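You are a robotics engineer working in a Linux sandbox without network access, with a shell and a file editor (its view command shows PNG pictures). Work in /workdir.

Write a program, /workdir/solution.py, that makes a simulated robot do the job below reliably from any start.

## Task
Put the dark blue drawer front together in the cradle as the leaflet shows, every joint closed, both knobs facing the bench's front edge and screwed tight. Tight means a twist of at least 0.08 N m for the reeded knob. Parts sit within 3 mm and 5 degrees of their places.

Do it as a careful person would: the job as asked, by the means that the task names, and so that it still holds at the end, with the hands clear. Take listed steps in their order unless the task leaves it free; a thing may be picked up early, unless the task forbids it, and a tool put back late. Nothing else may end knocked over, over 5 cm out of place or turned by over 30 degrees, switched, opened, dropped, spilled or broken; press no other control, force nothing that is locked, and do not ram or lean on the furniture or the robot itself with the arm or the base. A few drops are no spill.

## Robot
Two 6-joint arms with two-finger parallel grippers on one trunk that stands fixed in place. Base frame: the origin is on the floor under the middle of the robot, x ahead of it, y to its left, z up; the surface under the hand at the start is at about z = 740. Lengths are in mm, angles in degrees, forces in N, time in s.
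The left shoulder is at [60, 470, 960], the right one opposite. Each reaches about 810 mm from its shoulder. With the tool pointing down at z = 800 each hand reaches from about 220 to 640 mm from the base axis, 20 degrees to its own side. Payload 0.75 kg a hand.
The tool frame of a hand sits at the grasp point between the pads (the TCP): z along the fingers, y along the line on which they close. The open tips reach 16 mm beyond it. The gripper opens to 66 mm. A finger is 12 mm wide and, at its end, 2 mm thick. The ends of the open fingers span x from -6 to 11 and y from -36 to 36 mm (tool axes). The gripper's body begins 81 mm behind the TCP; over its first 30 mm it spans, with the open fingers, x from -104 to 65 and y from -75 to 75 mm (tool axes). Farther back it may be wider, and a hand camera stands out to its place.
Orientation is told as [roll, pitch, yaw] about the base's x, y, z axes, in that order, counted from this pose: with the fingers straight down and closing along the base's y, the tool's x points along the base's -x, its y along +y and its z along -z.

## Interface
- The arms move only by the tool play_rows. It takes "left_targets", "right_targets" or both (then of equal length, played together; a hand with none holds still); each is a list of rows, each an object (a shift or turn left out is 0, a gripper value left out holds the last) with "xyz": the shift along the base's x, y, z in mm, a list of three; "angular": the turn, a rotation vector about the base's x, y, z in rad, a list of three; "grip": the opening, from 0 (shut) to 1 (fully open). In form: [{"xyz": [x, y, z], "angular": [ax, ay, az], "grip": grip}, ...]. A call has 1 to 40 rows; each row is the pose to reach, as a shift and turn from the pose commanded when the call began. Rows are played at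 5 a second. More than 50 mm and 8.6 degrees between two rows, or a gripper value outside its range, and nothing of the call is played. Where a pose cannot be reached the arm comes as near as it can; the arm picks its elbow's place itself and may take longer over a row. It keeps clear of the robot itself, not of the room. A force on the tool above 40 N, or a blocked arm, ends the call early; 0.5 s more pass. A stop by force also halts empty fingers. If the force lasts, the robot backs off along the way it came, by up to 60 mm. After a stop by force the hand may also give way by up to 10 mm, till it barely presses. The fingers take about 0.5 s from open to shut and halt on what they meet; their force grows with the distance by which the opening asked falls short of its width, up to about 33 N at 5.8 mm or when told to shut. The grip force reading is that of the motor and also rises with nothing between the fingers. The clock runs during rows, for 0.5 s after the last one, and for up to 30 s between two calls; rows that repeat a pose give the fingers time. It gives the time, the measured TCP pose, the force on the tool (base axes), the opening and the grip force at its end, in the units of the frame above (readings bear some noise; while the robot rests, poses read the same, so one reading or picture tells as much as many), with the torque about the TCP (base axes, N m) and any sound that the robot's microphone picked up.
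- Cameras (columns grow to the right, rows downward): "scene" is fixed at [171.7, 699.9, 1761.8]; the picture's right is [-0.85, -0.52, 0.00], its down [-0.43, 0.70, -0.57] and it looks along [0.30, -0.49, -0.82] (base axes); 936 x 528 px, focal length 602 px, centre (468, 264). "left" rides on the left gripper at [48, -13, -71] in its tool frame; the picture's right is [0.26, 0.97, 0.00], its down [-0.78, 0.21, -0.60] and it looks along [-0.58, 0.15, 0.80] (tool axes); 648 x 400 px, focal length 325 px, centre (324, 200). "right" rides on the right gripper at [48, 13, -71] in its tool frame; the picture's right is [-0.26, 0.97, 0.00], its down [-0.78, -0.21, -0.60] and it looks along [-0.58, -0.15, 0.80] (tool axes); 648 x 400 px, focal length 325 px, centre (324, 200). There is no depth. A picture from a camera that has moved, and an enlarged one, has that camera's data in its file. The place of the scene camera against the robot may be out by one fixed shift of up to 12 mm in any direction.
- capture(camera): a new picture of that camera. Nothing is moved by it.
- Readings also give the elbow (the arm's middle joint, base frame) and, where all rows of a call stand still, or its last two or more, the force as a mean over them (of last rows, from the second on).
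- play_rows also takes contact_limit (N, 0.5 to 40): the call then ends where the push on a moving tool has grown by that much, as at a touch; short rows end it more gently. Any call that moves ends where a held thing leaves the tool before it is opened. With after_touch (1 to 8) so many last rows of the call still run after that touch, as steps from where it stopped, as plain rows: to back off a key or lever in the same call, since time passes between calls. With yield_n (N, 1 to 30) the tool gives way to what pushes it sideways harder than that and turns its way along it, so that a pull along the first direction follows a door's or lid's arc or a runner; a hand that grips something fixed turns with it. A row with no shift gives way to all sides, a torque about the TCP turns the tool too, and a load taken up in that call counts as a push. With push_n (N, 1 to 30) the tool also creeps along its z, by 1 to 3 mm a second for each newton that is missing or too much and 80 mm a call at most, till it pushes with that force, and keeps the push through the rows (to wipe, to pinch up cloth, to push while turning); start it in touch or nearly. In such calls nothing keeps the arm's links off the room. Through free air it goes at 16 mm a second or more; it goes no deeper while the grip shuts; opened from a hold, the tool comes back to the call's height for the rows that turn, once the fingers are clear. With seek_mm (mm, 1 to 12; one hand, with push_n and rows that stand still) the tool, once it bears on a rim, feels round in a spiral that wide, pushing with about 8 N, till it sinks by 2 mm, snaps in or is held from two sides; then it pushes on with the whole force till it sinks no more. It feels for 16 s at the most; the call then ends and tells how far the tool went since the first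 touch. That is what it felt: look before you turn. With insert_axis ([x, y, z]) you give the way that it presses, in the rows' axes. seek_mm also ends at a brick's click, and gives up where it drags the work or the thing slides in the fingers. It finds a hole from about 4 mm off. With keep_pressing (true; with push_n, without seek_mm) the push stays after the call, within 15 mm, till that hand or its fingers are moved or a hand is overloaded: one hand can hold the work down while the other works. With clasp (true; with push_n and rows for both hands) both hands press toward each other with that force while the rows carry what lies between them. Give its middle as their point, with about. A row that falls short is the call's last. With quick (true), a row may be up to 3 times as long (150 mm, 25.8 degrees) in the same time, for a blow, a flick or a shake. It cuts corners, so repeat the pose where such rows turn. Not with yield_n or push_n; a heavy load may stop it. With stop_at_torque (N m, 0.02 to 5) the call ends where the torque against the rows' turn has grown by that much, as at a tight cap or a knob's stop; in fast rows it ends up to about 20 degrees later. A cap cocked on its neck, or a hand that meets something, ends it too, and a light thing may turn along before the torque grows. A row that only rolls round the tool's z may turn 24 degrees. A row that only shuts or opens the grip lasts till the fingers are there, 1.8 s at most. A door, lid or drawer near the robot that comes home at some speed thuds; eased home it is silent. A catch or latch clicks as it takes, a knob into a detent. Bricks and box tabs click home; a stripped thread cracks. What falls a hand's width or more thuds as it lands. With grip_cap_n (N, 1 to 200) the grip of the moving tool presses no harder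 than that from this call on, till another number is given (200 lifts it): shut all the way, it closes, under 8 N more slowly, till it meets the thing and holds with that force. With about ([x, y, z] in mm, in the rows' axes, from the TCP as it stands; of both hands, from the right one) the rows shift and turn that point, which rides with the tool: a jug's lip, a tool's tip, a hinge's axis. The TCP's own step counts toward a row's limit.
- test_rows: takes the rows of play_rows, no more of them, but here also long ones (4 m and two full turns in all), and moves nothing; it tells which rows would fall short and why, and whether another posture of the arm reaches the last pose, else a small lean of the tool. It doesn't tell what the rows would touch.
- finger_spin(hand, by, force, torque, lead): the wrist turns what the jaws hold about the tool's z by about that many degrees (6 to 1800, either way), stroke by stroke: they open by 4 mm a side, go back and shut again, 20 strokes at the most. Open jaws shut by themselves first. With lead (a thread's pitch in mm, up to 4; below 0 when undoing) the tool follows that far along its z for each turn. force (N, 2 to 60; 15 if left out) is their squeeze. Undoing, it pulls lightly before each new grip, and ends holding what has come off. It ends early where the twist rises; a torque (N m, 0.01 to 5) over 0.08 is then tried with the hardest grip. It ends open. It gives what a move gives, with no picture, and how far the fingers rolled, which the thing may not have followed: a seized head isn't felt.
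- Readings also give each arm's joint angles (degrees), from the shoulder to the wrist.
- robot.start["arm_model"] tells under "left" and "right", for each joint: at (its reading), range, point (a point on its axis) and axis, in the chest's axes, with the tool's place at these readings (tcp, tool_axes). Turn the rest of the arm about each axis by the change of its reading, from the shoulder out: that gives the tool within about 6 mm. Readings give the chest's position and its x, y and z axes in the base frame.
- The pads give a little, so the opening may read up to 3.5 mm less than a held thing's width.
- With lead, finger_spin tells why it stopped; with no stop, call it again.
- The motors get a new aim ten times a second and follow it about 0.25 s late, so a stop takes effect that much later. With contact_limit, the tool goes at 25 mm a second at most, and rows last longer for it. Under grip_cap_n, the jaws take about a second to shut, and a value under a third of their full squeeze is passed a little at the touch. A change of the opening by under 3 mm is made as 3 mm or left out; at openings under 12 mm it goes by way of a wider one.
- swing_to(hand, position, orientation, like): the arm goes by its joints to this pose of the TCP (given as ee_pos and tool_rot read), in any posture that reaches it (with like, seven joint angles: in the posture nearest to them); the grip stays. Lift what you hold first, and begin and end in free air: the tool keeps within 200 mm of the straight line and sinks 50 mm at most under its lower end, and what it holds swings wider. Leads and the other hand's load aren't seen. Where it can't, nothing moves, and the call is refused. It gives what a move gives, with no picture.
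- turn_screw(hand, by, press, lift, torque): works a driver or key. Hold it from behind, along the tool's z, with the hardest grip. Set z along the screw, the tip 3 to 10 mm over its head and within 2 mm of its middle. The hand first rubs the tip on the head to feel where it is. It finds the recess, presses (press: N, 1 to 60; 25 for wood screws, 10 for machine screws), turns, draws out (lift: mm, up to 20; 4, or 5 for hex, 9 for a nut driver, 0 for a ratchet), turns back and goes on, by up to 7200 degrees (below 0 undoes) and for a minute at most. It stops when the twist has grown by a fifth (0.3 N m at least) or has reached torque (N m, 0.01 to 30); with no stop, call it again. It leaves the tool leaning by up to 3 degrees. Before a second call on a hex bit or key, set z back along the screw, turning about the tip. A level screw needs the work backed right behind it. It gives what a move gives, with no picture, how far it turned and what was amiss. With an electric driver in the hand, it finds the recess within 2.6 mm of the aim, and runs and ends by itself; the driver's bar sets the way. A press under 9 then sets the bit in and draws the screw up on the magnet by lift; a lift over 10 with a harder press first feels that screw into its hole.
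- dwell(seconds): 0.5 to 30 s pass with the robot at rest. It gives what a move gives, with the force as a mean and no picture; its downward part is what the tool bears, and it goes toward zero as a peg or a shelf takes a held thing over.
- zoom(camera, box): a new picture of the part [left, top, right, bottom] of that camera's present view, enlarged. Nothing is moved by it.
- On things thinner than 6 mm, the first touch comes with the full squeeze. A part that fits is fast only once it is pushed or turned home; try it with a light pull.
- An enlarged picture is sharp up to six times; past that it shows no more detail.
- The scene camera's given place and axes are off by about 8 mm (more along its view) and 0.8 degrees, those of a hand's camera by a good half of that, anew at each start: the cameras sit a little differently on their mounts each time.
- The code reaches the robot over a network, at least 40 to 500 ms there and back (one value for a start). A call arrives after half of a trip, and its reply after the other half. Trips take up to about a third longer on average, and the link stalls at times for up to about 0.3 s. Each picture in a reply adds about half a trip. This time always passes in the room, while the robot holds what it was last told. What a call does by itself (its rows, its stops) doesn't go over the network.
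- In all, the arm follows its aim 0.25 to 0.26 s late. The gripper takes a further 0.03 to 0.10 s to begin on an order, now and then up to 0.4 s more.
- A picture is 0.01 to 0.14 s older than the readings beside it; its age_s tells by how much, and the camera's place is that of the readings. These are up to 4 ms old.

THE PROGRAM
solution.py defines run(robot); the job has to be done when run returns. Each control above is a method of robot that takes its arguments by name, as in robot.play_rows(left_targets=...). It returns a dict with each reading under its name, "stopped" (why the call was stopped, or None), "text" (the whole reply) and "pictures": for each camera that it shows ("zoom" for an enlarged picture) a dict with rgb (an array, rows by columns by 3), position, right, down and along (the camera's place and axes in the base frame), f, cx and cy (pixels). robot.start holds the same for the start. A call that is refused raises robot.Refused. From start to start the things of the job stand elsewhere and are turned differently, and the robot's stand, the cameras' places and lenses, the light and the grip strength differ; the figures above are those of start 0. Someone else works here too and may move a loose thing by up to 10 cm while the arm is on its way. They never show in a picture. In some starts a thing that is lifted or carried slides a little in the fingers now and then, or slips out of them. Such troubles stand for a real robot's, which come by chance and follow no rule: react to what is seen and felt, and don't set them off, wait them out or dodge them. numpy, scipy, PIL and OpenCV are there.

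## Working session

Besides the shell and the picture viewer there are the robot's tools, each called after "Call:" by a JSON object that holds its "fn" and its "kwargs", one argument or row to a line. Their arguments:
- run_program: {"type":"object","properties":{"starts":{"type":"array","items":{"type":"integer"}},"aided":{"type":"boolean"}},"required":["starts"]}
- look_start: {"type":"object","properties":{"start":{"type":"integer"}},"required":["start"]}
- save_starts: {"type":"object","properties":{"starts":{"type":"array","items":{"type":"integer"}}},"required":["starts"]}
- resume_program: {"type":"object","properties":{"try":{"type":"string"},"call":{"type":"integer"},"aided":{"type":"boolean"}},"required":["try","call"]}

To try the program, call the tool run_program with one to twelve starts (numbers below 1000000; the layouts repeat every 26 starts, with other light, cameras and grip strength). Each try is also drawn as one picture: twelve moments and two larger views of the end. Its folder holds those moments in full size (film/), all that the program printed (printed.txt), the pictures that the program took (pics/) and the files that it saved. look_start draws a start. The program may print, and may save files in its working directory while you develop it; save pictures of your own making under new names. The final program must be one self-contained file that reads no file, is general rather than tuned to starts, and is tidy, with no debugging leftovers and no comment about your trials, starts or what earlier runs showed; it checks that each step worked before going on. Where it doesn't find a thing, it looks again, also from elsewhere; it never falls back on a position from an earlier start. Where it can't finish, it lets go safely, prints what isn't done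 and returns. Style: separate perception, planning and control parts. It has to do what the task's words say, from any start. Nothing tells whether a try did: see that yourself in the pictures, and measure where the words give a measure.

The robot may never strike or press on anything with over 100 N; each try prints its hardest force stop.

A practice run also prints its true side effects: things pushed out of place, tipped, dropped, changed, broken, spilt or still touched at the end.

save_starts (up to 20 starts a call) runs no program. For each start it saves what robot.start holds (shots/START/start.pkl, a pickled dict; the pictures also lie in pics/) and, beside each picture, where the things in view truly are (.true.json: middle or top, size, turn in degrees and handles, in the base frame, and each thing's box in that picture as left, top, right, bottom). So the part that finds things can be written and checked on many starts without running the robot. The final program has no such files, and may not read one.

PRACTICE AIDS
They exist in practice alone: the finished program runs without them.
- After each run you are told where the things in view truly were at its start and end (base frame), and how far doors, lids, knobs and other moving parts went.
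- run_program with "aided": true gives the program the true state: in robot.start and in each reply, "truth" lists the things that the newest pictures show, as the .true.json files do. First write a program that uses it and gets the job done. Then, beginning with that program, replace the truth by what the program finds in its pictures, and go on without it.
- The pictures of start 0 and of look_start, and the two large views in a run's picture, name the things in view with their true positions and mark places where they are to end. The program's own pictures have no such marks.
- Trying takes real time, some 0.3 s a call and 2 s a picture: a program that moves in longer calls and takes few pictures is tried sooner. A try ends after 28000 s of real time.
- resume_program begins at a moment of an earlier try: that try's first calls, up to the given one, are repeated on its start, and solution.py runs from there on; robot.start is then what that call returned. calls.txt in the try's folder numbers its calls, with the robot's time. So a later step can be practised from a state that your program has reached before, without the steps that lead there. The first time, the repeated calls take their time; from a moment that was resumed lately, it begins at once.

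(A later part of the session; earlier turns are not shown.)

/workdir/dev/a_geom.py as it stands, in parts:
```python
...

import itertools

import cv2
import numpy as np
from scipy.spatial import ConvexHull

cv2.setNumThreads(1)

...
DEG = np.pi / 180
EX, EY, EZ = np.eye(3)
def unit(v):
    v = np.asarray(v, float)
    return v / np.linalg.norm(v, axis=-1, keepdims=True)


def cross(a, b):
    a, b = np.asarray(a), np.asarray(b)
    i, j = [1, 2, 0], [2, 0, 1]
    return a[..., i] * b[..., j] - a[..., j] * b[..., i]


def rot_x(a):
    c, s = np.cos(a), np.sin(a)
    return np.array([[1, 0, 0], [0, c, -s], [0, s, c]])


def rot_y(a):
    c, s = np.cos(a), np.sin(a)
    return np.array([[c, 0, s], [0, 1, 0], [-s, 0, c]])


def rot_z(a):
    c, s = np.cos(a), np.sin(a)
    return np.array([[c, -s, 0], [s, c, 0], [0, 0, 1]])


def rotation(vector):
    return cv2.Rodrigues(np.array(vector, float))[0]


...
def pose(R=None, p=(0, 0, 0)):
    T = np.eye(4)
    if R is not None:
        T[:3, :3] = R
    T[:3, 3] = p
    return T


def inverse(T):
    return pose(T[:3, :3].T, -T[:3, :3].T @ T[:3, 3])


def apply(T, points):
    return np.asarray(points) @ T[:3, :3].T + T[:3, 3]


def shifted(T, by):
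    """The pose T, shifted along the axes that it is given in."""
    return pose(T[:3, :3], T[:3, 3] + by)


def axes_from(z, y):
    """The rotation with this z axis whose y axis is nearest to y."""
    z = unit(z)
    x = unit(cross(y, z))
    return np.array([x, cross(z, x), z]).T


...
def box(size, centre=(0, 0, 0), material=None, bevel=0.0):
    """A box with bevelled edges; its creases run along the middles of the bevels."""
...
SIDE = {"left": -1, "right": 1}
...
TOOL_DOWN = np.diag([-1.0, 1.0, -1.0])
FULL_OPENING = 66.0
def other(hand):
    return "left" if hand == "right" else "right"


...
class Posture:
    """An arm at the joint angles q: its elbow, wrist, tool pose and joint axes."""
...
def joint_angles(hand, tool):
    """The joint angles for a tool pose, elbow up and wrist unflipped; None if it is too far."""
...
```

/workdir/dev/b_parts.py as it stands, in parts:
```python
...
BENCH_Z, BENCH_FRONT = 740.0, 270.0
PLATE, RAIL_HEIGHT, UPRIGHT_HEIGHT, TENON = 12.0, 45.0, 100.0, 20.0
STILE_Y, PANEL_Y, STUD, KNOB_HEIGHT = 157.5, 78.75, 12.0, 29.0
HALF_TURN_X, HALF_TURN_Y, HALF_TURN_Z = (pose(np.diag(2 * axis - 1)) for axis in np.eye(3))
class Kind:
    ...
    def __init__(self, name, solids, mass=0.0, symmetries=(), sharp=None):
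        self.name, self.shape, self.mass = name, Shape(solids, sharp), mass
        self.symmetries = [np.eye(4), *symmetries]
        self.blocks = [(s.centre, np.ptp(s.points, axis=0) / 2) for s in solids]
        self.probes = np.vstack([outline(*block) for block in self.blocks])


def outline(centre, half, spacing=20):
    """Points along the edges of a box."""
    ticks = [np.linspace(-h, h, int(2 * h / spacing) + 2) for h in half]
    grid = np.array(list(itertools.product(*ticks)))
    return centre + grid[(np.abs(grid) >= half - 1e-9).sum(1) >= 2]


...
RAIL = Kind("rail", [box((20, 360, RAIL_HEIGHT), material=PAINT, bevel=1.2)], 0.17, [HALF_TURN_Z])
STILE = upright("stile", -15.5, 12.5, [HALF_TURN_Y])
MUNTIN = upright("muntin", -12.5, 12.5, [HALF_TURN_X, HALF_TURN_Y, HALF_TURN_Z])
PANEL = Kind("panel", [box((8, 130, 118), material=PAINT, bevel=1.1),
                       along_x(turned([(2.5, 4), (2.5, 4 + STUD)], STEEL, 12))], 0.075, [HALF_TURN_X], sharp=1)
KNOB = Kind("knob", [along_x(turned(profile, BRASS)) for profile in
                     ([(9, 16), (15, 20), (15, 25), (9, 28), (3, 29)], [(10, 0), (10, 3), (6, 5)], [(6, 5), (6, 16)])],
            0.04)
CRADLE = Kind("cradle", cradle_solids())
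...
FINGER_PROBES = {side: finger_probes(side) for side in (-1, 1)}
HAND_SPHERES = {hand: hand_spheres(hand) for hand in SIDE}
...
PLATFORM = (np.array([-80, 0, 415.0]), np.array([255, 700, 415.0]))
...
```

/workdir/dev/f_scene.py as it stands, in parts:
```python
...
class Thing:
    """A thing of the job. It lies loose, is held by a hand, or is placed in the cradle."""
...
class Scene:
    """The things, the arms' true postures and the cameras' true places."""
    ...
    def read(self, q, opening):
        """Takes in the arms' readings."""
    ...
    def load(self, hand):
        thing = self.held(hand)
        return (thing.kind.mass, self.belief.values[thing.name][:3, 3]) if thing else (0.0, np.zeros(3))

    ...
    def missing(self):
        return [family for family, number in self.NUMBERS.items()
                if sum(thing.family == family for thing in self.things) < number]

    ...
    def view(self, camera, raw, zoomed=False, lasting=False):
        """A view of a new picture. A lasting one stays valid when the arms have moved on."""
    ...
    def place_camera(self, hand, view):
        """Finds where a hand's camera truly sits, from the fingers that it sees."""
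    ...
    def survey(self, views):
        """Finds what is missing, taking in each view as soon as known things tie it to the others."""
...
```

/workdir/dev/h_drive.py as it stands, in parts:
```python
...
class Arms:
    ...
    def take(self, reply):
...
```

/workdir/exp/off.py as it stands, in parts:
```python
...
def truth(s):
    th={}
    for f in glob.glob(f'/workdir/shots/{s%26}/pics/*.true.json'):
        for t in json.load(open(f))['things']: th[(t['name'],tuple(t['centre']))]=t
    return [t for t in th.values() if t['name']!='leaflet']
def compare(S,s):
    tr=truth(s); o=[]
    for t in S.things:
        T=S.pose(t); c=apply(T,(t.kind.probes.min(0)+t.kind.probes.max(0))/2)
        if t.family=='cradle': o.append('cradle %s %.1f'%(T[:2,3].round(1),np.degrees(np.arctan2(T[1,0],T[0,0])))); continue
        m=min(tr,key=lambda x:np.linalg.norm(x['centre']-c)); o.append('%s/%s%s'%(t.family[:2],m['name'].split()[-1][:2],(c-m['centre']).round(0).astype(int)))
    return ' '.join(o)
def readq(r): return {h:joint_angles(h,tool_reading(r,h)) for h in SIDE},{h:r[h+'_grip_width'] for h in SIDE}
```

```bash
cd /workdir && cat > dev/g_plan.py <<'E'


# ======================================================================================
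# Planning: keeping clear of things
# ======================================================================================

USUAL_LOW = np.array([-160, -95, 30, -163, 18, -165]) * DEG
USUAL_HIGH = np.array([160, 62, 165, 163, 108, 165]) * DEG
AT_WORK, IN_TRANSIT = np.array([7.0, 0.4, -1.0]), np.array([25.0, 18.0, 15.0])
RANDOM = np.random.default_rng(0)


def strain(q):
    """A cost that grows from 0 to 1 for each joint that nears an end of its usual range."""
    return (np.clip(1 - np.minimum(q - USUAL_LOW, USUAL_HIGH - q) / (22 * DEG), 0, 1) ** 2).sum()


def block_distances(points, blocks):
    """The distance of each point from the nearest of some blocks (axes, centres and half sizes)."""
    axes, centres, halves = blocks
    beyond = np.abs((points - centres[:, None]) @ axes) - halves[:, None]
    outside = np.maximum(beyond, 0)
    return (np.sqrt(np.einsum("bpk,bpk->bp", outside, outside)) + np.minimum(beyond.max(2), 0)).min(0)


def stacked(placed):
    """The blocks of some (pose, blocks) pairs as three arrays."""
    rows = [(T[:3, :3], apply(T, centre), half) for T, blocks in placed for centre, half in blocks]
    return [np.array(column) for column in zip(*rows)]


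class Arm:
    """An arm at true joint angles q, with its opening and the kind of thing that it holds at `hold`."""

    LINKS = np.array([(1 - t, t, 0) for t in (0.4, 0.6, 0.8, 1)] + [(0, 1 - t, t) for t in (0.17, 0.33, 0.5, 0.67, 0.83)])
    LINK_RADIUS = 48.0

    def __init__(self, hand, q, shift, opening, kind=None, hold=None):
        self.hand, self.q, self.shift, self.opening, self.kind, self.hold = hand, q, shift, opening, kind, hold
        self.posture = Posture(hand, q)
        self.tool = shifted(self.posture.tool, shift)

    def at(self, q):
        return Arm(self.hand, q, self.shift, self.opening, self.kind, self.hold)

    def reaching(self, tool, slack=0.0):
        """The arm with its tool at this pose, or None if that is out of its usual range."""
        q = joint_angles(self.hand, shifted(tool, -self.shift))
        if q is None or (q < USUAL_LOW - slack).any() or (q > USUAL_HIGH + slack).any():
            return None
        return self.at(q)

    def holding(self, opening, kind=None, hold=None):
        return Arm(self.hand, self.q, self.shift, opening, kind, hold)

    @functools.cached_property
    def balls(self):
        """Centres and radii that cover the links, the hand, the fingers and the load, and where these start."""
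        joints = np.array([self.posture.shoulder, self.posture.elbow, self.posture.wrist]) + self.shift
        spheres = HAND_SPHERES[self.hand]
        local = [spheres[:, :3]] + [probes + side * self.opening / 2 * EY for side, probes in FINGER_PROBES.items()]
        centres = np.vstack([self.LINKS @ joints, apply(self.tool, np.vstack(local))])
        starts = [0, len(self.LINKS) + len(spheres), len(centres)]
        centres = np.vstack([centres, apply(self.tool @ self.hold, self.kind.probes) if self.kind else [1e4 * EZ]])
        radii = np.zeros(len(centres))
        radii[:starts[1]] = np.r_[np.full(len(self.LINKS), self.LINK_RADIUS), spheres[:, 3]]
        return centres, radii, starts

    def from_itself(self):
        """How far the hand's outer parts and the load are from the arm's own links."""
        centres, radii, starts = self.balls
        links, outer = len(self.LINKS), np.r_[starts[1] - 4:starts[1], starts[2]:len(centres)]
        return (cdist(centres[outer], centres[:links - 1]).min(1) - radii[outer]).min() - self.LINK_RADIUS

    def from_arm(self, arm):
        """The distance of each of this arm's balls from another arm and its load."""
        centres, radii, starts = arm.balls
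        distances = (cdist(self.balls[0], centres[:starts[2]]) - np.maximum(radii[:starts[2]], 4)).min(1)
        if arm.kind:
            distances = np.minimum(distances, block_distances(self.balls[0], stacked([(arm.tool @ arm.hold, arm.kind.blocks)])))
        return distances


class Workspace:
    """What the arms must keep clear of: the bench, the things, each other and whatever stands behind the things."""

    YS = np.arange(-1000.0, 1001, 20)
    FIXED = [PLATFORM, (np.array([BENCH_FRONT + 500, 0, BENCH_Z - 50]), np.array([500, 1500, 50]))]
    LEVERS = np.array([750, 750, 550, 330, 350, 200])

    def __init__(self, things, arms, back, middle):
        """things maps each thing that isn't held to its pose; back is the x of the free space's end for each y."""
        self.things, self.arms, self.back, self.middle = things, arms, back, middle
        self.blocks = stacked([(np.eye(4), self.FIXED)] + [(T, thing.kind.blocks) for thing, T in things.items()])

    def with_thing(self, thing, T=None):
        """The same with a thing put elsewhere, or taken away."""
        things = {t: P for t, P in {**self.things, thing: T}.items() if P is not None}
        return Workspace(things, self.arms, self.back, self.middle)

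    def with_arms(self, *arms):
        return Workspace(self.things, arms, self.back, self.middle)

    def clearance(self, arm):
        """The free distance round an arm's body, its fingers and its load."""
        centres, radii, starts = arm.balls
        x, y, z = centres.T
        free = np.minimum(block_distances(centres, self.blocks), 760 - np.abs(y - self.middle))
        free = np.minimum(free, np.maximum(0.9 * (np.interp(y, self.YS, self.back) - x) + 0.45 * (z - BENCH_Z), z - 1030))
        for near in self.arms:
            if near.hand != arm.hand:
                free = np.minimum(free, arm.from_arm(near) - np.where(radii > 0, 10, 0))
        clear = np.minimum.reduceat(free - radii, starts)
        clear[0] = min(clear[0], arm.from_itself() + 10)
        return clear

    def along(self, arm, tools, need, slack=0.0):
        """The arm at each of some tool poses and its least clearance; None if one is out of reach or too tight."""
        arms = []
        for tool in tools:
            arms.append(arm.reaching(tool, slack))
            if arms[-1] is None:
                return None
        least = np.full(3, np.inf)
        for step in arms:
            least = np.minimum(least, self.clearance(step))
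            if (least < need).any():
                return None
        return arms, least

    def _share_free(self, arm, start, end, need):
        """The share of a straight move of the joints that is free."""
        length, done, safe = np.abs(end - start) @ self.LEVERS + 1e-6, 0.0, 0.0
        while True:
            spare = (self.clearance(arm.at(start + done * (end - start))) - need).min()
            if spare < 0:
                return safe
            if done == 1:
                return 1.0
            safe, done = done, min(1.0, done + max(1.5 * spare, 20) / length)

    def route(self, arm, goal):
        """Joint angles that lead the arm to the goal by free straight moves, or None."""
        need = np.minimum(IN_TRANSIT, np.minimum(self.clearance(arm), self.clearance(arm.at(goal))) - 2)
        if self._share_free(arm, arm.q, goal, need) == 1:
            return [goal]
        trees = [[[arm.q]], [[goal]]]
        for count in range(600):
            width = min(0.15 + count / 150, 1) * np.array([0.6, 0.6, 0.6, 1.2, 0.7, 1.5])
            target = arm.q + RANDOM.random() * (goal - arm.q) + width * (RANDOM.normal(size=6) - (0, 0.6, 0.3, 0, 0, 0))
            target, paths = np.clip(target, USUAL_LOW, USUAL_HIGH), {}
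            for k in (count % 2, 1 - count % 2):
                path = min(trees[k], key=lambda nodes: np.abs(nodes[-1] - target) @ self.LEVERS)
                share = self._share_free(arm, path[-1], target, need)
                if share < 1:
                    share *= 0.8
                target = path[-1] + share * (target - path[-1])
                paths[k] = path + [target]
                if share > 0.05:
                    trees[k].append(paths[k])
            if share == 1:
                return self._shortened(arm, paths[0] + paths[1][-2::-1], need)[1:]
        return None

    def _shortened(self, arm, path, need):
        for _ in range(4):
            k = 1
            while k < len(path) - 1:
                before, after = path[k - 1], path[k + 1]
                eased = (path[k] + (before + after) / 2) / 2
                if self._share_free(arm, before, after, need) == 1:
                    del path[k]
                    continue
                if self._share_free(arm, before, eased, need) == self._share_free(arm, eased, after, need) == 1:
                    path[k] = eased
                k += 1
        return path


# ======================================================================================
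# Planning: grasps
# ======================================================================================


class Grasp:
    """A way to hold a part: the tool's pose in the part's axes, the way in, the part's width there and a cost."""

    def __init__(self, tool, into, width, cost):
        self.tool, self.hold, self.into, self.width, self.cost = tool, inverse(tool), into, width, cost
        self.opening = min(width + 18, FULL_OPENING)

    def approach(self, T, distances=(0, 15, 45)):
        """The tool's poses on a part at T, and on the way out from there."""
        way = T[:3, :3] @ unit(self.into + self.tool[:3, 2])
        return [shifted(T @ self.tool, -distance * way) for distance in distances]


def pinches(centre, into, closing, room, width, leans, cost=0.0):
    """Grasps on a spot, with fingertips that go `room` beyond it, leaning about the line on which they close."""
    grasps = []
    for flip, lean in itertools.product((-1, 1), {sign * lean * DEG for lean in leans for sign in (-1, 1)}):
        R = rotation(lean * closing) @ axes_from(into, flip * closing)
        beyond = min((room - 5 * abs(np.sin(lean))) / np.cos(lean), 14)
        grasps.append(Grasp(pose(R, centre - R @ (3.5, 0, 16 - beyond)), into, width, cost + 0.8 * lean ** 2))
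    return grasps


def rail_grasps():
    grasps = []
    for s, y in itertools.product((-1, 1), (0, -28, 28)):
        grasps += pinches(np.array([0, y, s * 9]), -s * EZ, EX, 13, 20, (0, 15, 30, 45), abs(y) / 50)
        grasps += pinches(y * EY, -s * EX, EZ, 7.5, 45, (0, 20, 35), abs(y) / 50)
    return grasps


def upright_grasps():
    grasps = []
    for s in (-1, 1):
        for z in (0, -18, 18):
            grasps += pinches(z * EZ, -s * EX, EY, 7.5, 45, (0, 15, 27, 40), abs(z) / 100)
        grasps += pinches(s * 30 * EZ, -s * EZ, EX, 12, 20, (0, 20, 40, 55, 70))
    return grasps


def panel_grasps():
    grasps = []
    for turn in np.arange(0, 180, 22.5) * DEG:
        grasps += pinches(-11.4 * EX, EX, rot_x(turn) @ EY, 6.4, 5, (0, 15, 28, 40))
    for s in (-1, 1):
        grasps += pinches(s * 43 * EZ, -s * EZ, EX, 12, 8, (0, 20, 35, 50))
    return grasps


def knob_grasps():
    return [grasp for turn in np.arange(0, 180, 30) * DEG
            for grasp in pinches(-22.5 * EX, EX, rot_x(turn) @ EY, 8, 30, (0, 20, 35))]


GRASPS = {"rail": rail_grasps(), "upright": upright_grasps(), "panel": panel_grasps(), "knob": knob_grasps()}
E
python3 - <<'E'
s=open('/workdir/dev/a_geom.py').read()
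s=s.replace("import itertools\n","import functools\nimport itertools\n").replace("from scipy.spatial import ConvexHull\n","from scipy.spatial import ConvexHull\nfrom scipy.spatial.distance import cdist\n")
open('/workdir/dev/a_geom.py','w').write(s)
s=open('/workdir/dev/b_parts.py').read()
s=s.replace('''def outline(centre, half, spacing=20):
    """Points along the edges of a box."""''','''def surface_points(centre, half, spacing=24):
    """Points all over a box."""''').replace(".sum(1) >= 2]",".any(1)]").replace("outline(*block)","surface_points(*block)")
open('/workdir/dev/b_parts.py','w').write(s)
E
python3 - <<'E'
exec(open('/workdir/exp/off.py').read())
print({k:len(v) for k,v in GRASPS.items()},[len(k.probes) for k in (RAIL,STILE,PANEL,KNOB,CRADLE)])
E
python3 -c "
import json
print(json.load(open('/workdir/shots/1/pics/000_scene.true.json')))" | cut -c1-2500
```

```text
{'rail': 144, 'upright': 120, 'panel': 140, 'knob': 60} [102, 72, 92, 34, 334]
{'time_s': 0.0, 'things': [{'name': 'frame rail', 'centre': [387.0, 77.0, 762.0], 'size': [360.0, 20.0, 45.0], 'yaw': -87.0, 'tilt': 0, 'foot_top_z': [740.0, 785.0], 'box': [554, 203, 638, 344]}, {'name': 'frame rail', 'centre': [307.0, 30.0, 750.0], 'size': [360.0, 20.0, 45.0], 'yaw': -91.0, 'tilt': 90, 'foot_top_z': [740.0, 760.0], 'box': [601, 213, 700, 343]}, {'name': 'frame stile', 'centre': [332.0, 392.0, 750.0], 'size': [45.0, 20.0, 140.0], 'yaw': 1.0, 'tilt': 90, 'foot_top_z': [740.0, 760.0], 'box': [520, 372, 582, 455]}, {'name': 'frame muntin', 'centre': [438.0, 382.0, 750.0], 'size': [45.0, 20.0, 140.0], 'yaw': 31.0, 'tilt': 90, 'foot_top_z': [740.0, 760.0], 'box': [468, 342, 503, 419]}, {'name': 'frame stile', 'centre': [566.0, 349.0, 750.0], 'size': [45.0, 20.0, 140.0], 'yaw': 29.0, 'tilt': 90, 'foot_top_z':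 [740.0, 760.0], 'box': [402, 303, 438, 369]}, {'name': 'infill panel', 'centre': [494.0, 74.0, 762.0], 'size': [130.0, 118.0, 20.0], 'yaw': -173.0, 'tilt': 0, 'foot_top_z': [752.0, 772.0], 'box': [495, 225, 588, 280]}, {'name': 'infill panel', 'centre': [588.0, -144.0, 758.0], 'size': [130.0, 118.0, 20.0], 'yaw': 125.0, 'tilt': 8, 'foot_top_z': [740.0, 775.0], 'box': [514, 164, 581, 209]}, {'name': 'reeded knob', 'centre': [377.0, 525.0, 754.0], 'size': [30.0, 30.0, 29.0], 'yaw': 35.0, 'tilt': 0, 'foot_top_z': [740.0, 769.0], 'box': [458, 453, 484, 484]}, {'name': 'reeded knob', 'centre': [424.0, -332.0, 754.0], 'size': [30.0, 30.0, 29.0], 'yaw': 141.0, 'tilt': 0, 'foot_top_z': [740.0, 769.0], 'box': [647, 154, 663, 171]}]}
```

```bash
cd /workdir && cat >> dev/g_plan.py <<'E'


# ======================================================================================
# Planning: how a part gets to its place
# ======================================================================================


class Slot:
    """A place of the finished front: a pose on another thing, reached by going `depth` along `way`."""

    def __init__(self, title, kind, base, offset, depth, way=-EZ):
        self.title, self.kind, self.base, self.offset, self.depth, self.way = title, kind, base, offset, depth, way
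        self.family, self.thing = "upright" if kind in (STILE, MUNTIN) else kind.name, None

    def raised(self, lift):
        """The part's pose on its base when it is still so far from home."""
        return shifted(self.offset, -lift * self.way)


def assembly():
    """The leaflet's steps, each a list of slots; the first slot is the cradle itself."""
    height = (RAIL_HEIGHT + UPRIGHT_HEIGHT) / 2
    cradle = Slot("cradle", CRADLE, None, None, 0)
    rail = Slot("bottom rail", RAIL, cradle, pose(None, (PLATE + RAIL_HEIGHT / 2) * EZ), 22)
    stiles = [Slot(hand + " stile", STILE, rail, pose(rot_z(np.pi * (s < 0)), (0, -s * STILE_Y, height)), TENON)
              for hand, s in SIDE.items()]
    muntin = Slot("muntin", MUNTIN, rail, pose(None, height * EZ), TENON)
    panels = [Slot(hand + " panel", PANEL, rail, pose(None, (0, -s * PANEL_Y, height)), 129) for hand, s in SIDE.items()]
    top = Slot("top rail", RAIL, rail, shifted(HALF_TURN_X, 2 * height * EZ), TENON)
    knobs = [Slot(hand + " knob", KNOB, panel, pose(None, -4 * EX), STUD, EX) for hand, panel in zip(SIDE, panels)]
    return [[cradle], [rail], stiles, [muntin], panels, [top], knobs]


class Option:
    """A way to do something with one hand, and what it costs."""

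    def __init__(self, cost, arm, grasp, **details):
        self.cost, self.arm, self.grasp = cost, arm, grasp
        self.__dict__.update(details)


def cheapest(options):
    return min((option for option in options if option), key=lambda option: option.cost, default=None)


def effort(arms, clear):
    """The cost of some postures and of their least clearance."""
    return max(strain(arm.q) for arm in arms) + 1.5 * np.exp(-(clear[0] - AT_WORK[0]) / 12)


class Planner:
    """Chooses hands, grasps and meeting places for one part that is to go into one slot."""

    def __init__(self, space, thing, slot=None, base=None):
        self.space, self.arms = space.with_arms().with_thing(thing), {arm.hand: arm for arm in space.arms}
        self.thing, self.slot, self.base, self.grasps = thing, slot, base, GRASPS[thing.family]

    def pick(self, hand, grasp, T, slack=0.0):
        """Taking the part from where it rests at T."""
        arm, tools = self.arms[hand].holding(grasp.opening), grasp.approach(T)
        if not arm.reaching(tools[0], slack):
            return None
        going = self.space.with_thing(self.thing, T).along(arm, tools, AT_WORK, slack)
        lifting = going and self.space.along(arm.holding(grasp.width, self.thing.kind, grasp.hold),
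                                             [shifted(tools[0], 45 * EZ)], AT_WORK, slack)
        return lifting and Option(grasp.cost + effort(going[0] + lifting[0], going[1]), going[0][-1], grasp, pose=T)

    def put(self, hand, grasp, slack=0.0):
        """The best way to bring the part home in this grasp; `turn` is the symmetry that it uses."""
        slot, options = self.slot, []
        if slot.kind is KNOB and grasp.tool[0, 2] < np.cos(8 * DEG):
            return None
        arm = self.arms[hand].holding(grasp.width, slot.kind, grasp.hold)
        for turn in slot.kind.symmetries:
            tools = [self.base @ slot.raised(lift) @ turn @ grasp.tool for lift in (0, slot.depth / 2, slot.depth + 30)]
            if slot.kind is KNOB:
                tools += [tools[0] @ pose(rot_z(roll * DEG)) for roll in (-55, 55)]
            going = self.space.along(arm, tools, AT_WORK - (0, 0, np.inf), slack)
            home = self.base @ slot.offset @ turn
            leaving = going and self.space.with_thing(self.thing, home).along(
                arm.holding(grasp.opening), grasp.approach(home), AT_WORK, slack)
            if leaving:
                cost = effort(going[0] + leaving[0], np.minimum(going[1], leaving[1]))
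                options.append(Option(cost, going[0][2], grasp, turn=turn))
        return cheapest(options)

    @functools.cached_property
    def puts(self):
        options = [self.put(hand, grasp) for hand in SIDE for grasp in self.grasps] if self.slot else []
        return {(option.arm.hand, option.grasp): option for option in options if option}

    def picks(self, T):
        options = [self.pick(hand, grasp, T) for hand in SIDE for grasp in self.grasps]
        return sorted(filter(None, options), key=lambda option: option.cost)

    def direct(self, picks):
        """The best of some picks after which the same hand can put the part home."""
        return cheapest(Option(pick.cost + self.puts[key].cost, pick.arm, pick.grasp, pose=pick.pose)
                        for pick in picks if (key := (pick.arm.hand, pick.grasp)) in self.puts)

    def best_pick(self, T):
        """The pick that leads home best: directly, through the other hand, or else by way of the bench."""
        picks = self.picks(T)
        options = [self.direct(picks)]
        if not options[0] or options[0].cost > 2:
            for hand in SIDE:
                for pick in [pick for pick in picks if pick.arm.hand == hand][:8]:
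                    meeting = self.handover(hand, pick.grasp, 150)
                    if meeting:
                        options.append(Option(1.5 + pick.cost + meeting.cost, pick.arm, pick.grasp, pose=T))
        return cheapest(options) or cheapest(picks)

    def handover(self, hand, grasp, tries=700):
        """Where the part, held in this grasp, can pass to the other hand in a grasp that leads home."""
        takers = [put for (taker, _), put in self.puts.items() if taker != hand and put.grasp.width > 5
                  and self._compatible(hand, grasp, put.grasp)]
        takers = sorted(takers, key=lambda put: put.cost + put.grasp.cost)[:10]
        giver, taker, meetings = self.arms[hand].holding(grasp.width, self.thing.kind, grasp.hold), self.arms[other(hand)], []
        for _ in range(tries * bool(takers)):
            R = axes_from(RANDOM.normal((0.3, 0.7 * SIDE[hand], -0.5), 0.4), RANDOM.normal(size=3))
            T = pose(R @ grasp.hold[:3, :3], RANDOM.uniform((260, -110, 860), (440, 110, 1060)))
            first = giver.reaching(T @ grasp.tool)
            for put in takers if first else ():
                second = taker.reaching(T @ put.grasp.tool)
                if second:
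                    cost = put.cost + put.grasp.cost + strain(first.q) + strain(second.q) + (T[2, 3] - 860) / 400
                    meetings.append(Option(cost, first, put.grasp, pose=T))
        for meeting in sorted(meetings, key=lambda option: option.cost)[:60]:
            T, taking = meeting.pose, meeting.grasp
            if (self.space.clearance(meeting.arm) < IN_TRANSIT + 5).any():
                continue
            coming = self.space.with_arms(meeting.arm).along(taker.holding(taking.opening), taking.approach(T), AT_WORK + (3, 4, 0))
            holder = coming and coming[0][0].holding(taking.width, self.thing.kind, taking.hold)
            if coming and self.space.with_arms(holder).along(giver.holding(grasp.opening), grasp.approach(T), AT_WORK):
                return meeting
        return None

    def _compatible(self, hand, grasp, taking):
        """Whether two hands can be on the part in these grasps at once."""
        def points(hand, grasp):
            tips = [probes + side * grasp.opening / 2 * EY for side, probes in FINGER_PROBES.items()]
            balls = np.vstack([HAND_SPHERES[hand] + (0, 0, 0, 7)] + [np.c_[tip, np.full(len(tip), 7)] for tip in tips])
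            return apply(grasp.tool, balls[:, :3]), balls[:, 3]

        (a, ra), (b, rb) = points(hand, grasp), points(other(hand), taking)
        return (cdist(a, b) - ra[:, None] - rb).min() > 3

    def resting_place(self, hand, grasp, attitude, is_bare):
        """Where to lay the part down, about in this attitude, so that it is out of the way and easy to take."""
        kind, options = self.thing.kind, []
        up = np.eye(3)[np.abs(attitude[2]).argmax()] * np.sign(attitude[2, np.abs(attitude[2]).argmax()])
        flat = rotation(cross(attitude @ up, EZ) / np.sinc(np.arccos(min(attitude[2] @ up, 1)) / np.pi)) @ attitude
        height = BENCH_Z - (kind.probes @ flat[2]).min()
        for _ in range(3000):
            place = RANDOM.uniform((BENCH_FRONT + 25, self.space.middle - 560, height), (640, self.space.middle + 560, height))
            T = pose(rot_z(RANDOM.uniform(-np.pi, np.pi)) @ flat, place)
            points = apply(T, kind.probes)
            others = [column[len(Workspace.FIXED):] for column in self.space.blocks]
            if not is_bare(points) or block_distances(points, others).min() < 22:
                continue
            down = self.pick(hand, grasp, T)
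            if down:
                onward = self.direct(self.picks(T)) if self.slot else None
                options.append(Option(down.cost + (onward.cost if onward else 5), down.arm, grasp, pose=T))
                if len(options) >= 25 or sum(option.cost < 2 for option in options) >= 4:
                    break
        return cheapest(options)


def viewpoint(space, arm, mount, points, hidden, facing=None, across=None, nearest=130):
    """A posture from which the arm's camera sees some points.

    hidden(arm, eye) tells the share of them that is hidden. The camera stands within 50 degrees of the
    direction `facing`, and rather at a right angle to the direction `across`.
    """
    centre, options = points.mean(0), []
    aim = rot_x(-12 * DEG)
    for _ in range(2500):
        direction, distance = unit(RANDOM.normal(size=3)), nearest * RANDOM.uniform(1, 1.8) ** 2
        direction[2] = abs(direction[2])
        if facing is not None:
            direction = unit(facing + 0.75 * direction)
        camera = pose(axes_from(-direction, RANDOM.normal(size=3)) @ aim, centre + distance * direction)
        there = arm.reaching(camera @ inverse(mount))
        if there:
            cost = distance / 200 + strain(there.q) + np.abs(there.q - arm.q) @ Workspace.LEVERS / 2500
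            cost += direction[2] ** 2 + (0 if across is None else 1.5 * (direction @ across) ** 2)
            options.append(Option(cost, there, None, eye=camera[:3, 3]))
    best = None
    for option in sorted(options, key=lambda option: option.cost):
        if best and option.cost > best.cost:
            break
        if (space.clearance(option.arm) > IN_TRANSIT + 3).all():
            option.cost += 4 * hidden(option.arm, option.eye)
            best = cheapest([best, option])
    return best and best.arm
E
python3 - <<'E'
s=open('/workdir/dev/b_parts.py').read()
s=s.replace('''            0.04)
CRADLE''','''            0.04, [pose(rot_x(turn * DEG)) for turn in range(30, 360, 30)])
CRADLE''')
open('/workdir/dev/b_parts.py','w').write(s)
E
cat > exp/p1.py <<'E'
exec(open('/workdir/exp/off.py').read())
CR={}
def true_things(s):
    out={}
    for t in truth(s):
        n=t['name'].split()[-1]; c=np.array(t['centre']); a=t['yaw']*DEG
        if n=='rail': T=pose(rot_z(a+np.pi/2)@(np.eye(3) if t['tilt']==0 else rot_y(-np.pi/2)),c); k=RAIL; f='rail'
        elif n in('stile','muntin'): T=pose(rot_z(a-np.pi/2)@FACE_UP,c); k=STILE if n=='stile' else MUNTIN; f='upright'
        elif n=='panel': T=pose(rot_z(a+np.pi/2)@FACE_UP,c-6*EZ); k=PANEL; f='panel'
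        else: T=pose(FACE_UP,(c[0],c[1],740)); k=KNOB; f='knob'
        out[Thing(n,f,k)]=T
    return out
def cradle_of(s,things):
    st=pickle.load(open(f'shots/{s}/start.pkl','rb'))
    S=Scene(st); S.read(*readq(st)); V=[]
    for h in SIDE: S.place_camera(h,S.view(h,st['pictures'][h]))
    V=[S.view(c,st['pictures'][c],lasting=True) for c in('scene','left','right')]
    tied=S.survey(V); print(s,len(tied),compare(S,s),S.missing(),flush=True)
    return S.cradle and S.pose(S.cradle)[:2,3]
if __name__=='__main__':
    C={s:cradle_of(s,None) for s in range(26)}; pickle.dump(C,open('/tmp/C.pkl','wb'))
E
time python3 exp/p1.py
```

```text
0 3 ra/ra[-9  4  0] ra/ra[-10   3   1] up/mu[-9  4  0] up/st[-9  4  0] up/st[-8  4  0] cradle [463.   93.9] -0.1 pa/pa[-9  2 -3] pa/pa[-10   4  -2] kn/kn[-9  3  0] kn/kn[-10   4   0] []
1 3 ra/ra[-3 -8  0] ra/ra[-3 -5  1] pa/pa[-2 -8 -5] up/st[-6  4  0] up/st[-3  1  0] up/mu[-4  2  0] kn/kn[-4  3  1] pa/pa[ -3 -11  -4] kn/kn[ -5 -13   1] ['cradle']
2 3 pa/pa[6 0 0] up/mu[-1 -1  0] up/st[-2  1  0] up/st[-2 -4  0] kn/kn[-5 -2  1] ra/ra[ 5 -3  1] ra/ra[ 6 -4  0] pa/pa[15 -6 -3] ['cradle', 'knob']
3 3 pa/pa[-2 -2  0] pa/pa[ 1 -3 -2] up/mu[-1 -1  0] up/st[-1 -1  0] up/st[-1 -1  0] cradle [471.5  87.9] 0.1 ra/ra[-1 -2  0] kn/kn[-2 -1  0] kn/kn[-2 -2  0] ra/ra[-1 -2  1] []
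4 3 ra/ra[ 0 -1  0] ra/ra[ 13  24 -13] up/mu[0 1 0] up/st[-1  0  0] up/st[0 1 0] cradle [473.4 -59.7] 0.3 kn/kn[-2  2  1] pa/pa[1 0 0] pa/pa[ 5 -3 -2] kn/kn[ 1 -1  1] []
5 3 ra/ra[-1  2  0] ra/ra[ 0 -1  0] up/mu[-1  1  0] up/st[-1  0  0] up/st[-2  1  0] cradle [472.8  90.7] 0.3 pa/pa[0 2 0] pa/pa[ 2  0 -2] kn/kn[-2  0  1] ['knob']
6 3 ra/ra[4 1 0] pa/pa[-4 -1  1] pa/pa[ 2 -3 -1] up/mu[9 0 0] up/st[9 1 0] kn/kn[-3 -3  1] ra/ra[ 3 -1  0] up/st[ 7 -3  0] cradle [476.1 138.4] -0.9 kn/kn[11 -1  0] []
7 2 pa/pa[-13  20   9] up/st[ 0 -2  0] kn/kn[ 1 -1  1] kn/kn[-9  0  1] ra/ra[-4  0  0] ra/ra[-4 -2  0] up/mu[ 0 -2  0] up/st[-1 -1  0] pa/pa[-5 -4 -3] cradle [519.   37.3] -0.6 []
8 3 ra/ra[ 1 31  0] pa/pa[ 0  7 -2] up/st[-1  7  1] up/st[-1  8  0] up/mu[-1  7  0] cradle [471.9 -53.4] 0.1 ra/ra[-1  6  0] pa/pa[ 0  6 -1] kn/kn[-1  7  1] kn/kn[0 6 0] []
9 3 ra/ra[-3 -4  0] up/st[-5 -1  0] up/st[-5 -3  0] cradle [469.9 137.3] 0.4 kn/kn[ 0 -4  0] ra/ra[-3 -3  0] pa/pa[-1 -3  1] pa/pa[ 0 -3 -1] up/mu[-5 -3  0] kn/kn[-6 -3  0] []
10 3 ra/ra[-8 -2  0] ra/ra[-7 -2  1] up/st[-7 -2  0] up/st[-8 -1  0] up/mu[-8 -1  0] pa/pa[-10   1  16] pa/pa[-8  5  8] kn/kn[-9 -3  1] ['cradle', 'knob']
11 3 ra/ra[-4  0  0] pa/pa[  7 -26  -5] up/mu[-4  2  1] up/st[-3  1  0] cradle [468.6  90.4] -0.1 kn/kn[-3  2  0] ra/ra[-4  1  1] pa/pa[-4  0 -1] ['upright', 'knob']
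12 3 ra/ra[ 3 -3  0] ra/ra[ 3 -4  0] pa/pa[ 4 -1 -7] pa/pa[ 3 -5  0] up/mu[ 6 -4  0] up/st[ 5 -5  0] up/st[ 5 -3  0] kn/kn[ 0 -5  0] ['cradle', 'knob']
13 3 ra/ra[1 2 0] ra/ra[ 0 43  0] pa/pa[ 1  1 -1] up/mu[2 3 0] up/st[2 3 0] up/st[3 2 0] cradle [ 473.8 -108. ] -0.2 kn/kn[3 3 0] pa/pa[0 1 0] kn/kn[1 2 1] []
14 3 ra/ra[ 9 -4  0] ra/ra[ 9 -2  0] pa/pa[15  2 -2] pa/pa[15 -1 -1] up/st[ 4  2 -1] up/mu[2 0 0] up/st[ 2 -3  0] cradle [480.4  89.8] 1.1 kn/kn[-2  0  0] ['knob']
15 3 ra/ra[ 2 -6  0] ra/ra[ 2 22  0] pa/pa[ 2 -2 -1] up/st[-5 -3  0] cradle [473.6  86.5] 0.9 kn/kn[-6 -4  1] pa/pa[ 8 -2 -3] up/mu[-4 -5  0] up/st[-4 -7  0] kn/kn[ 9 -5  1] []
16 3 ra/ra[-25   6   0] ra/ra[-27   3   0] pa/pa[-16   4   0] up/st[-37  10   0] cradle [446.7  98.1] 1.8 kn/kn[-13   3   1] pa/pa[-16  11  -1] up/mu[-37  13   1] kn/kn[-41  15   0] ['upright']
17 3 ra/ra[-6  4  0] pa/pa[-7  3 -2] pa/pa[-9  5  0] up/st[-5  4  0] cradle [465.3  94. ] -0.3 kn/kn[-5  5  1] kn/ra[ 118 -119    4] ra/ra[-6  4  0] up/mu[-6  5  0] up/st[-5  5  0] []
18 3 pa/pa[-2  4 -1] up/mu[0 5 0] up/st[0 5 0] up/st[-1  6  0] cradle [470.5  93.8] -0.3 ra/ra[-2  4  0] ra/ra[-3  5  0] pa/pa[-3  3 -1] kn/kn[-1  6  1] kn/kn[-5  4  1] []
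19 3 ra/ra[-6 -1  0] pa/pa[-2 -1 -6] up/st[-6  0  0] up/mu[-6 -1  0] up/st[-5  0  0] cradle [466.8  89.7] 0.1 kn/kn[-5 -1  1] ra/ra[-6 -1  0] pa/pa[-4 -1 -1] kn/kn[-7  1  0] []
20 3 ra/ra[1 2 0] pa/pa[ 4 -2 -2] pa/pa[ 2  0 -1] cradle [474.   -8.2] 0.1 kn/kn[1 5 0] up/mu[1 2 0] up/st[2 2 0] up/st[0 2 0] kn/kn[2 2 0] ra/ra[1 2 1] []
21 3 ra/mu[-89 -68   0] pa/pa[-6  2 -1] pa/pa[-4  5 -5] up/st[-4  3  0] up/mu[-4  4  0] cradle [467.1  43.2] -0.3 kn/kn[-8  2  0] ra/ra[-6  3  1] kn/kn[-3  5  0] ['upright']
22 3 ra/ra[-7 34  0] ra/ra[-8 16  0] pa/pa[-16   6   3] up/st[-8  0  0] up/mu[-9  1  0] up/st[-9  1  0] cradle [463.8  91.4] 0.2 kn/kn[-10   1   1] pa/pa[-7  1  1] kn/kn[-7 -1  0] []
23 3 ra/ra[-9 -8  0] ra/ra[-8 -8  0] pa/pa[-5 -8 -2] up/st[-11  -6   0] up/mu[-9 -6  0] up/st[-9 -5  0] kn/kn[-12  -5   1] kn/kn[-12  -5   1] pa/pa[-6 -8 -7] ['cradle']
24 3 ra/ra[-5  1  0] ra/ra[-5  1  0] pa/pa[-3  4 -1] pa/pa[-2  2 -1] up/st[-7  3  0] up/mu[-8  2  0] cradle [467.2  92.3] 0.5 up/st[-8  2  0] kn/kn[-9  2  1] kn/kn[-1  1  1] []
25 3 ra/ra[-3 -1  0] ra/ra[-4 -2  1] up/st[-1 -3  0] up/mu[-1 -2  0] up/st[-1 -1  0] cradle [518.7  87.8] -0.7 kn/kn[-8 -2  1] pa/pa[-6 -2 -1] pa/pa[-1 -6 -7] kn/kn[ 0 -1  0] []
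real	2m2.656s
user	2m1.450s
sys	0m0.829s
```

```bash
cd /workdir && cat >> dev/g_plan.py <<'E'


def free_depth(things):
    """For each y of Workspace.YS: up to which x the bench is known to be free, judged by what lies on it."""
    points = np.vstack([apply(T, thing.kind.probes) for thing, T in things.items()])
    aside = np.maximum(np.abs(Workspace.YS[:, None] - points[:, 1]) - 60, 0)
    return np.maximum((points[:, 0] + 22 - 0.5 * aside).max(1), np.median(points[:, 0]) + 90)
E
cat > exp/p2.py <<'E'
__name__='x'
exec(open('/workdir/exp/p1.py').read())
C=pickle.load(open('/tmp/C.pkl','rb')); C.update({1:(472,90),2:(472,-10),10:(472,-10),12:(472,-10),23:(472,-10),16:(472,90)})
def desc(g): 
    z=g.tool[:3,2]; return 'w%d l%d'%(g.width,round(np.degrees(np.arccos(np.clip(z@g.into,-1,1)))))
for s in map(int,sys.argv[1:]):
    t0=time.time()
    th=true_things(s); c=np.array(C[s]); c=np.round((c-(22,40))/50)*50+(22,40)
    cr=Thing('cradle','cradle',CRADLE); th[cr]=pose(None,(*c,740))
    arms=[Arm(h,joint_angles(h,pose(TOOL_DOWN,(280,-SIDE[h]*470,1020))),np.zeros(3),66) for h in SIDE]
    W=Workspace(th,arms,free_depth(th),c[1]); steps=assembly(); steps[0][0].thing=cr; done={cr}; o=[]
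    for t,T in th.items():
        if t.kind is PANEL and np.all(np.abs(T[:2,3]-c)<(80,200)):
            P=Planner(W,t); pk=P.best_pick(T); r=pk and P.resting_place(pk.arm.hand,pk.grasp,T[:3,:3],lambda p:p[:,0].min()>280)
            o.append('clear %s'%(r and r.pose[:2,3].round())); W=W.with_thing(t,r.pose) if r else W.with_thing(t)
    for step in steps[1:]:
        for slot in step:
            base=W.things[slot.base.thing]; cand=[t for t in W.things if t not in done and t.kind is slot.kind]
            if slot.kind is RAIL: cand.sort(key=lambda t:-W.things[t][2,2]); cand=cand[:1]
            res=[(Planner(W,t,slot,base),t) for t in cand]
            res=[(P.best_pick(W.things[t]),P,t) for P,t in res]
            def rank(r): return 99 if not r[0] else r[0].cost+(0 if (r[0].arm.hand,r[0].grasp) in r[1].puts or r[0].cost>1.5 else 20)
            pk,P,t=min(res,key=rank); T=W.things[t]
            if not pk: o.append(slot.title+' NOPICK')
            else:
                h=pk.arm.hand
                if (h,pk.grasp) in P.puts: o.append('%s D%s %s %.1f'%(slot.title[:9],h[0],desc(pk.grasp),pk.cost))
                else:
                    m=P.handover(h,pk.grasp)
                    if m: o.append('%s H%s %s>%s %.1f'%(slot.title[:9],h[0],desc(pk.grasp),desc(m.grasp),pk.cost))
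                    else:
                        r=P.resting_place(h,pk.grasp,T[:3,:3],lambda p:p[:,0].min()>280)
                        o.append('%s R%s %s %s puts%d'%(slot.title[:9],h[0],desc(pk.grasp),r and (r.pose[:2,3].round(),round(r.cost,1)),len(P.puts)))
            slot.thing=t; done.add(t); W=W.with_thing(t,base@slot.offset)
    print(s,c,'%.0fs'%(time.time()-t0),' | '.join(o),flush=True)
E
time python3 exp/p2.py 0 13 6 20
```

```text
0 [472.  90.] 10s bottom ra Dl w20 l15 0.3 | left stil Dl w45 l27 0.4 | right sti Hl w45 l15>w20 l20 2.1 | muntin Dl w45 l15 0.2 | left pane Hr w5 l0>w8 l20 1.9 | right panel NOPICK | top rail Hr w45 l20>w20 l15 2.8 | left knob Rl w30 l0 (array([501., 454.]), np.float64(5.0)) puts0 | right kno Rr w30 l35 (array([ 362., -305.]), np.float64(5.4)) puts0
13 [ 472. -110.] 12s bottom ra Dr w20 l15 0.2 | left stil Dl w45 l15 0.7 | right sti Hl w45 l0>w20 l0 2.2 | muntin Hl w45 l0>w20 l0 1.9 | left pane Dr w5 l28 0.3 | right pan Dr w5 l15 1.3 | top rail Hl w45 l35>w20 l15 3.8 | left knob Rl w30 l0 (array([447., 270.]), np.float64(5.0)) puts0 | right kno Rr w30 l20 (array([ 481., -500.]), np.float64(5.1)) puts0
6 [472. 140.] 10s bottom ra Dl w20 l15 0.2 | left stil Dl w45 l27 0.4 | right sti Hl w45 l15>w20 l40 2.6 | muntin Dl w45 l15 0.3 | left pane Hr w5 l0>w8 l20 1.9 | right panel NOPICK | top rail Hr w45 l35>w20 l15 4.2 | left knob Rl w30 l0 (array([424., 555.]), np.float64(5.0)) puts0 | right kno Rr w30 l20 (array([ 389., -348.]), np.float64(5.1)) puts0
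20 [472. -10.] 12s bottom ra Dr w20 l15 1.2 | left stil Dl w45 l27 0.7 | right sti Hl w45 l0>w20 l0 2.3 | muntin Dl w45 l27 0.6 | left pane Dr w5 l28 0.7 | right pan Dr w5 l15 0.1 | top rail Rl w45 l20 (array([373., 324.]), np.float64(5.2)) puts20 | left knob Rl w30 l0 (array([458., 462.]), np.float64(5.0)) puts0 | right knob NOPICK
real	0m45.779s
user	0m45.441s
sys	0m0.080s
```

```bash
cd /workdir && cat > exp/p3.py <<'E'
sys_argv=[]
__name__='x'
exec(open('/workdir/exp/p1.py').read())
s=20; c=np.array((472,-10))
th=true_things(s); cr=Thing('cradle','cradle',CRADLE); th[cr]=pose(None,(*c,740))
arms=[Arm(h,joint_angles(h,pose(TOOL_DOWN,(280,-SIDE[h]*470,1020))),np.zeros(3),66) for h in SIDE]
W=Workspace(th,arms,free_depth(th),c[1]); steps=assembly(); steps[0][0].thing=cr; done={cr}
for step in steps[1:5]:
    for slot in step:
        base=W.things[slot.base.thing]; cand=[t for t in W.things if t not in done and t.kind is slot.kind]
        cand.sort(key=lambda t:-W.things[t][2,2]); t=cand[0]; slot.thing=t; done.add(t); W=W.with_thing(t,base@slot.offset)
slot=steps[5][0]; t=[t for t in W.things if t not in done and t.kind is RAIL][0]
P=Planner(W,t,slot,W.things[slot.base.thing])
print([(h[0],g.width,g.tool[:3,3].round(),g.tool[:3,2].round(1),round(p.cost,1)) for (h,g),p in P.puts.items()][:8])
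for pk in P.picks(W.things[t])[:14]:
    h=pk.arm.hand; g=pk.grasp
    n=sum(P._compatible(h,g,p.grasp) for (hh,_),p in P.puts.items() if hh!=h)
    m=P.handover(h,g); print(h,g.tool[:3,3].round(),g.tool[:3,2].round(1),g.tool[:3,0].round(1),round(pk.cost,1),n,m and (round(m.cost,1),m.pose[:3,3].round()))
W=W.with_thing(t,W.things[slot.base.thing]@slot.offset)
for slot in steps[6]:
    t=[t for t in W.things if t.kind is KNOB][0]; base=W.things[slot.base.thing]; g=[g for g in GRASPS['knob'] if g.tool[0,2]>0.99][0]
    for h in SIDE:
        for turn in KNOB.symmetries[::2]:
            T=base@slot.offset@turn@g.tool; q=joint_angles(h,T)
            if q is not None: print(slot.title,h,T[:3,0].round(1),(q/DEG).round(),W.with_arms().clearance(Arm(h,q,np.zeros(3),30,KNOB,g.hold)))
E
python3 exp/p3.py
```

```text
[('l', 20, array([  0.,  -5., -11.]), array([0. , 0.5, 0.9]), np.float64(1.5)), ('l', 20, array([  0.,  -1., -14.]), array([ 0. , -0.5,  0.9]), np.float64(1.5)), ('l', 20, array([  0.,   1., -14.]), array([0. , 0.5, 0.9]), np.float64(1.5)), ('l', 20, array([  0.,   5., -11.]), array([ 0. , -0.5,  0.9]), np.float64(1.5)), ('l', 20, array([  0., -33., -11.]), array([0. , 0.5, 0.9]), np.float64(1.0)), ('l', 20, array([  0., -27., -14.]), array([0. , 0.5, 0.9]), np.float64(0.7)), ('l', 20, array([  0.,  27., -14.]), array([ 0. , -0.5,  0.9]), np.float64(0.7)), ('l', 20, array([  0.,  33., -11.]), array([ 0. , -0.5,  0.9]), np.float64(1.0))]
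left [8. 7. 0.] [-0.9 -0.3  0. ] [ 0.3 -0.9  0. ] 0.2 3 None
left [10.  0.  0.] [-0.9 -0.3  0. ] [-0.3  0.9  0. ] 0.2 1 None
right [10. -0.  0.] [-0.9  0.3  0. ] [-0.3 -0.9  0. ] 0.3 1 None
right [ 8. -7.  0.] [-0.9  0.3  0. ] [0.3 0.9 0. ] 0.3 2 None
left [8. 4. 0.] [-1.  0.  0.] [ 0. -1.  0.] 0.3 0 None
left [ 8. -4.  0.] [-1.  0.  0.] [0. 1. 0.] 0.3 0 None
right [8. 4. 0.] [-1.  0.  0.] [ 0. -1.  0.] 0.4 0 None
right [ 8. -4.  0.] [-1.  0.  0.] [0. 1. 0.] 0.6 0 None
left [ 8. 32.  0.] [-1.  0.  0.] [ 0. -1.  0.] 0.7 3 None
left [ 8. 24.  0.] [-1.  0.  0.] [0. 1. 0.] 0.7 3 None
right [  8. -24.  -0.] [-1.  0.  0.] [ 0. -1.  0.] 0.7 2 None
left [  8. -21.  -0.] [-0.9 -0.3  0. ] [ 0.3 -0.9  0. ] 0.8 0 None
left [10. 28.  0.] [-0.9 -0.3  0. ] [-0.3  0.9  0. ] 0.8 4 None
left [ 8. 35.  0.] [-0.9 -0.3  0. ] [ 0.3 -0.9  0. ] 0.8 5 None
left knob left [0. 0. 1.] [  66.   53.   94. -110.   77.  -31.] [-9.5  12.75  0.  ]
left knob left [ 0.  -0.9  0.5] [  66.   52.   95. -111.   77.  -91.] [22.33 11.89 -0.  ]
left knob left [ 0.  -0.9 -0.5] [  66.   52.   95. -110.   77. -151.] [23.25 11.89  0.  ]
left knob left [ 0. -0. -1.] [  66.   52.   95. -110.   77.  149.] [23.78 12.75  0.  ]
left knob left [ 0.   0.9 -0.5] [  66.   52.   94. -110.   77.   88.] [23.25 11.89  0.  ]
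left knob left [0.  0.9 0.5] [  66.   53.   94. -110.   77.   28.] [22.33 11.89  0.  ]
left knob right [0. 0. 1.] [ 72.  73.  45. -99.  74. -60.] [-9.5  12.75  0.  ]
left knob right [ 0.  -0.9  0.5] [ 72.  74.  44. -99.  74.  -1.] [14.43 11.89  0.  ]
left knob right [ 0.  -0.9 -0.5] [ 72.  73.  44. -99.  74.  59.] [16.61 11.89  0.  ]
left knob right [ 0. -0. -1.] [ 72.  72.  46. -99.  74. 120.] [18.3  12.75  0.  ]
left knob right [ 0.   0.9 -0.5] [  72.   72.   48.  -99.   74. -179.] [17.69 11.89 -0.  ]
left knob right [0.  0.9 0.5] [  72.   72.   47.  -99.   74. -119.] [15.48 11.89  0.  ]
right knob left [0. 0. 1.] [ 72.  81.  30. -96.  74. -68.] [-9.5  12.75  0.  ]
right knob left [ 0.  -0.9  0.5] [  72.   79.   33.  -97.   74. -127.] [11.5  11.89  0.  ]
right knob left [ 0.  -0.9 -0.5] [ 72.  78.  34. -97.  74. 173.] [13.6  11.89  0.  ]
right knob left [ 0. -0. -1.] [ 72.  79.  31. -96.  74. 112.] [13.85 12.75  0.  ]
right knob left [ 0.   0.9 -0.5] [ 72.  81.  28. -96.  73.  50.] [11.8  11.89  0.  ]
right knob left [0.  0.9 0.5] [ 72.  82.  27. -96.  73. -10.] [ 9.73 11.89  0.  ]
right knob right [0. 0. 1.] [  65.   51.   99. -112.   78.  -28.] [-9.5  12.75 -0.  ]
right knob right [ 0.  -0.9  0.5] [  65.   51.   98. -112.   78.   32.] [22.33 11.89  0.  ]
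right knob right [ 0.  -0.9 -0.5] [  65.   50.   99. -112.   78.   91.] [23.25 11.89  0.  ]
right knob right [ 0. -0. -1.] [  65.   50.  100. -112.   78.  152.] [23.78 12.75  0.  ]
right knob right [ 0.   0.9 -0.5] [  65.   50.  100. -112.   78. -148.] [23.25 11.89  0.  ]
right knob right [0.  0.9 0.5] [  65.   50.  100. -112.   78.  -87.] [22.33 11.89  0.  ]
```

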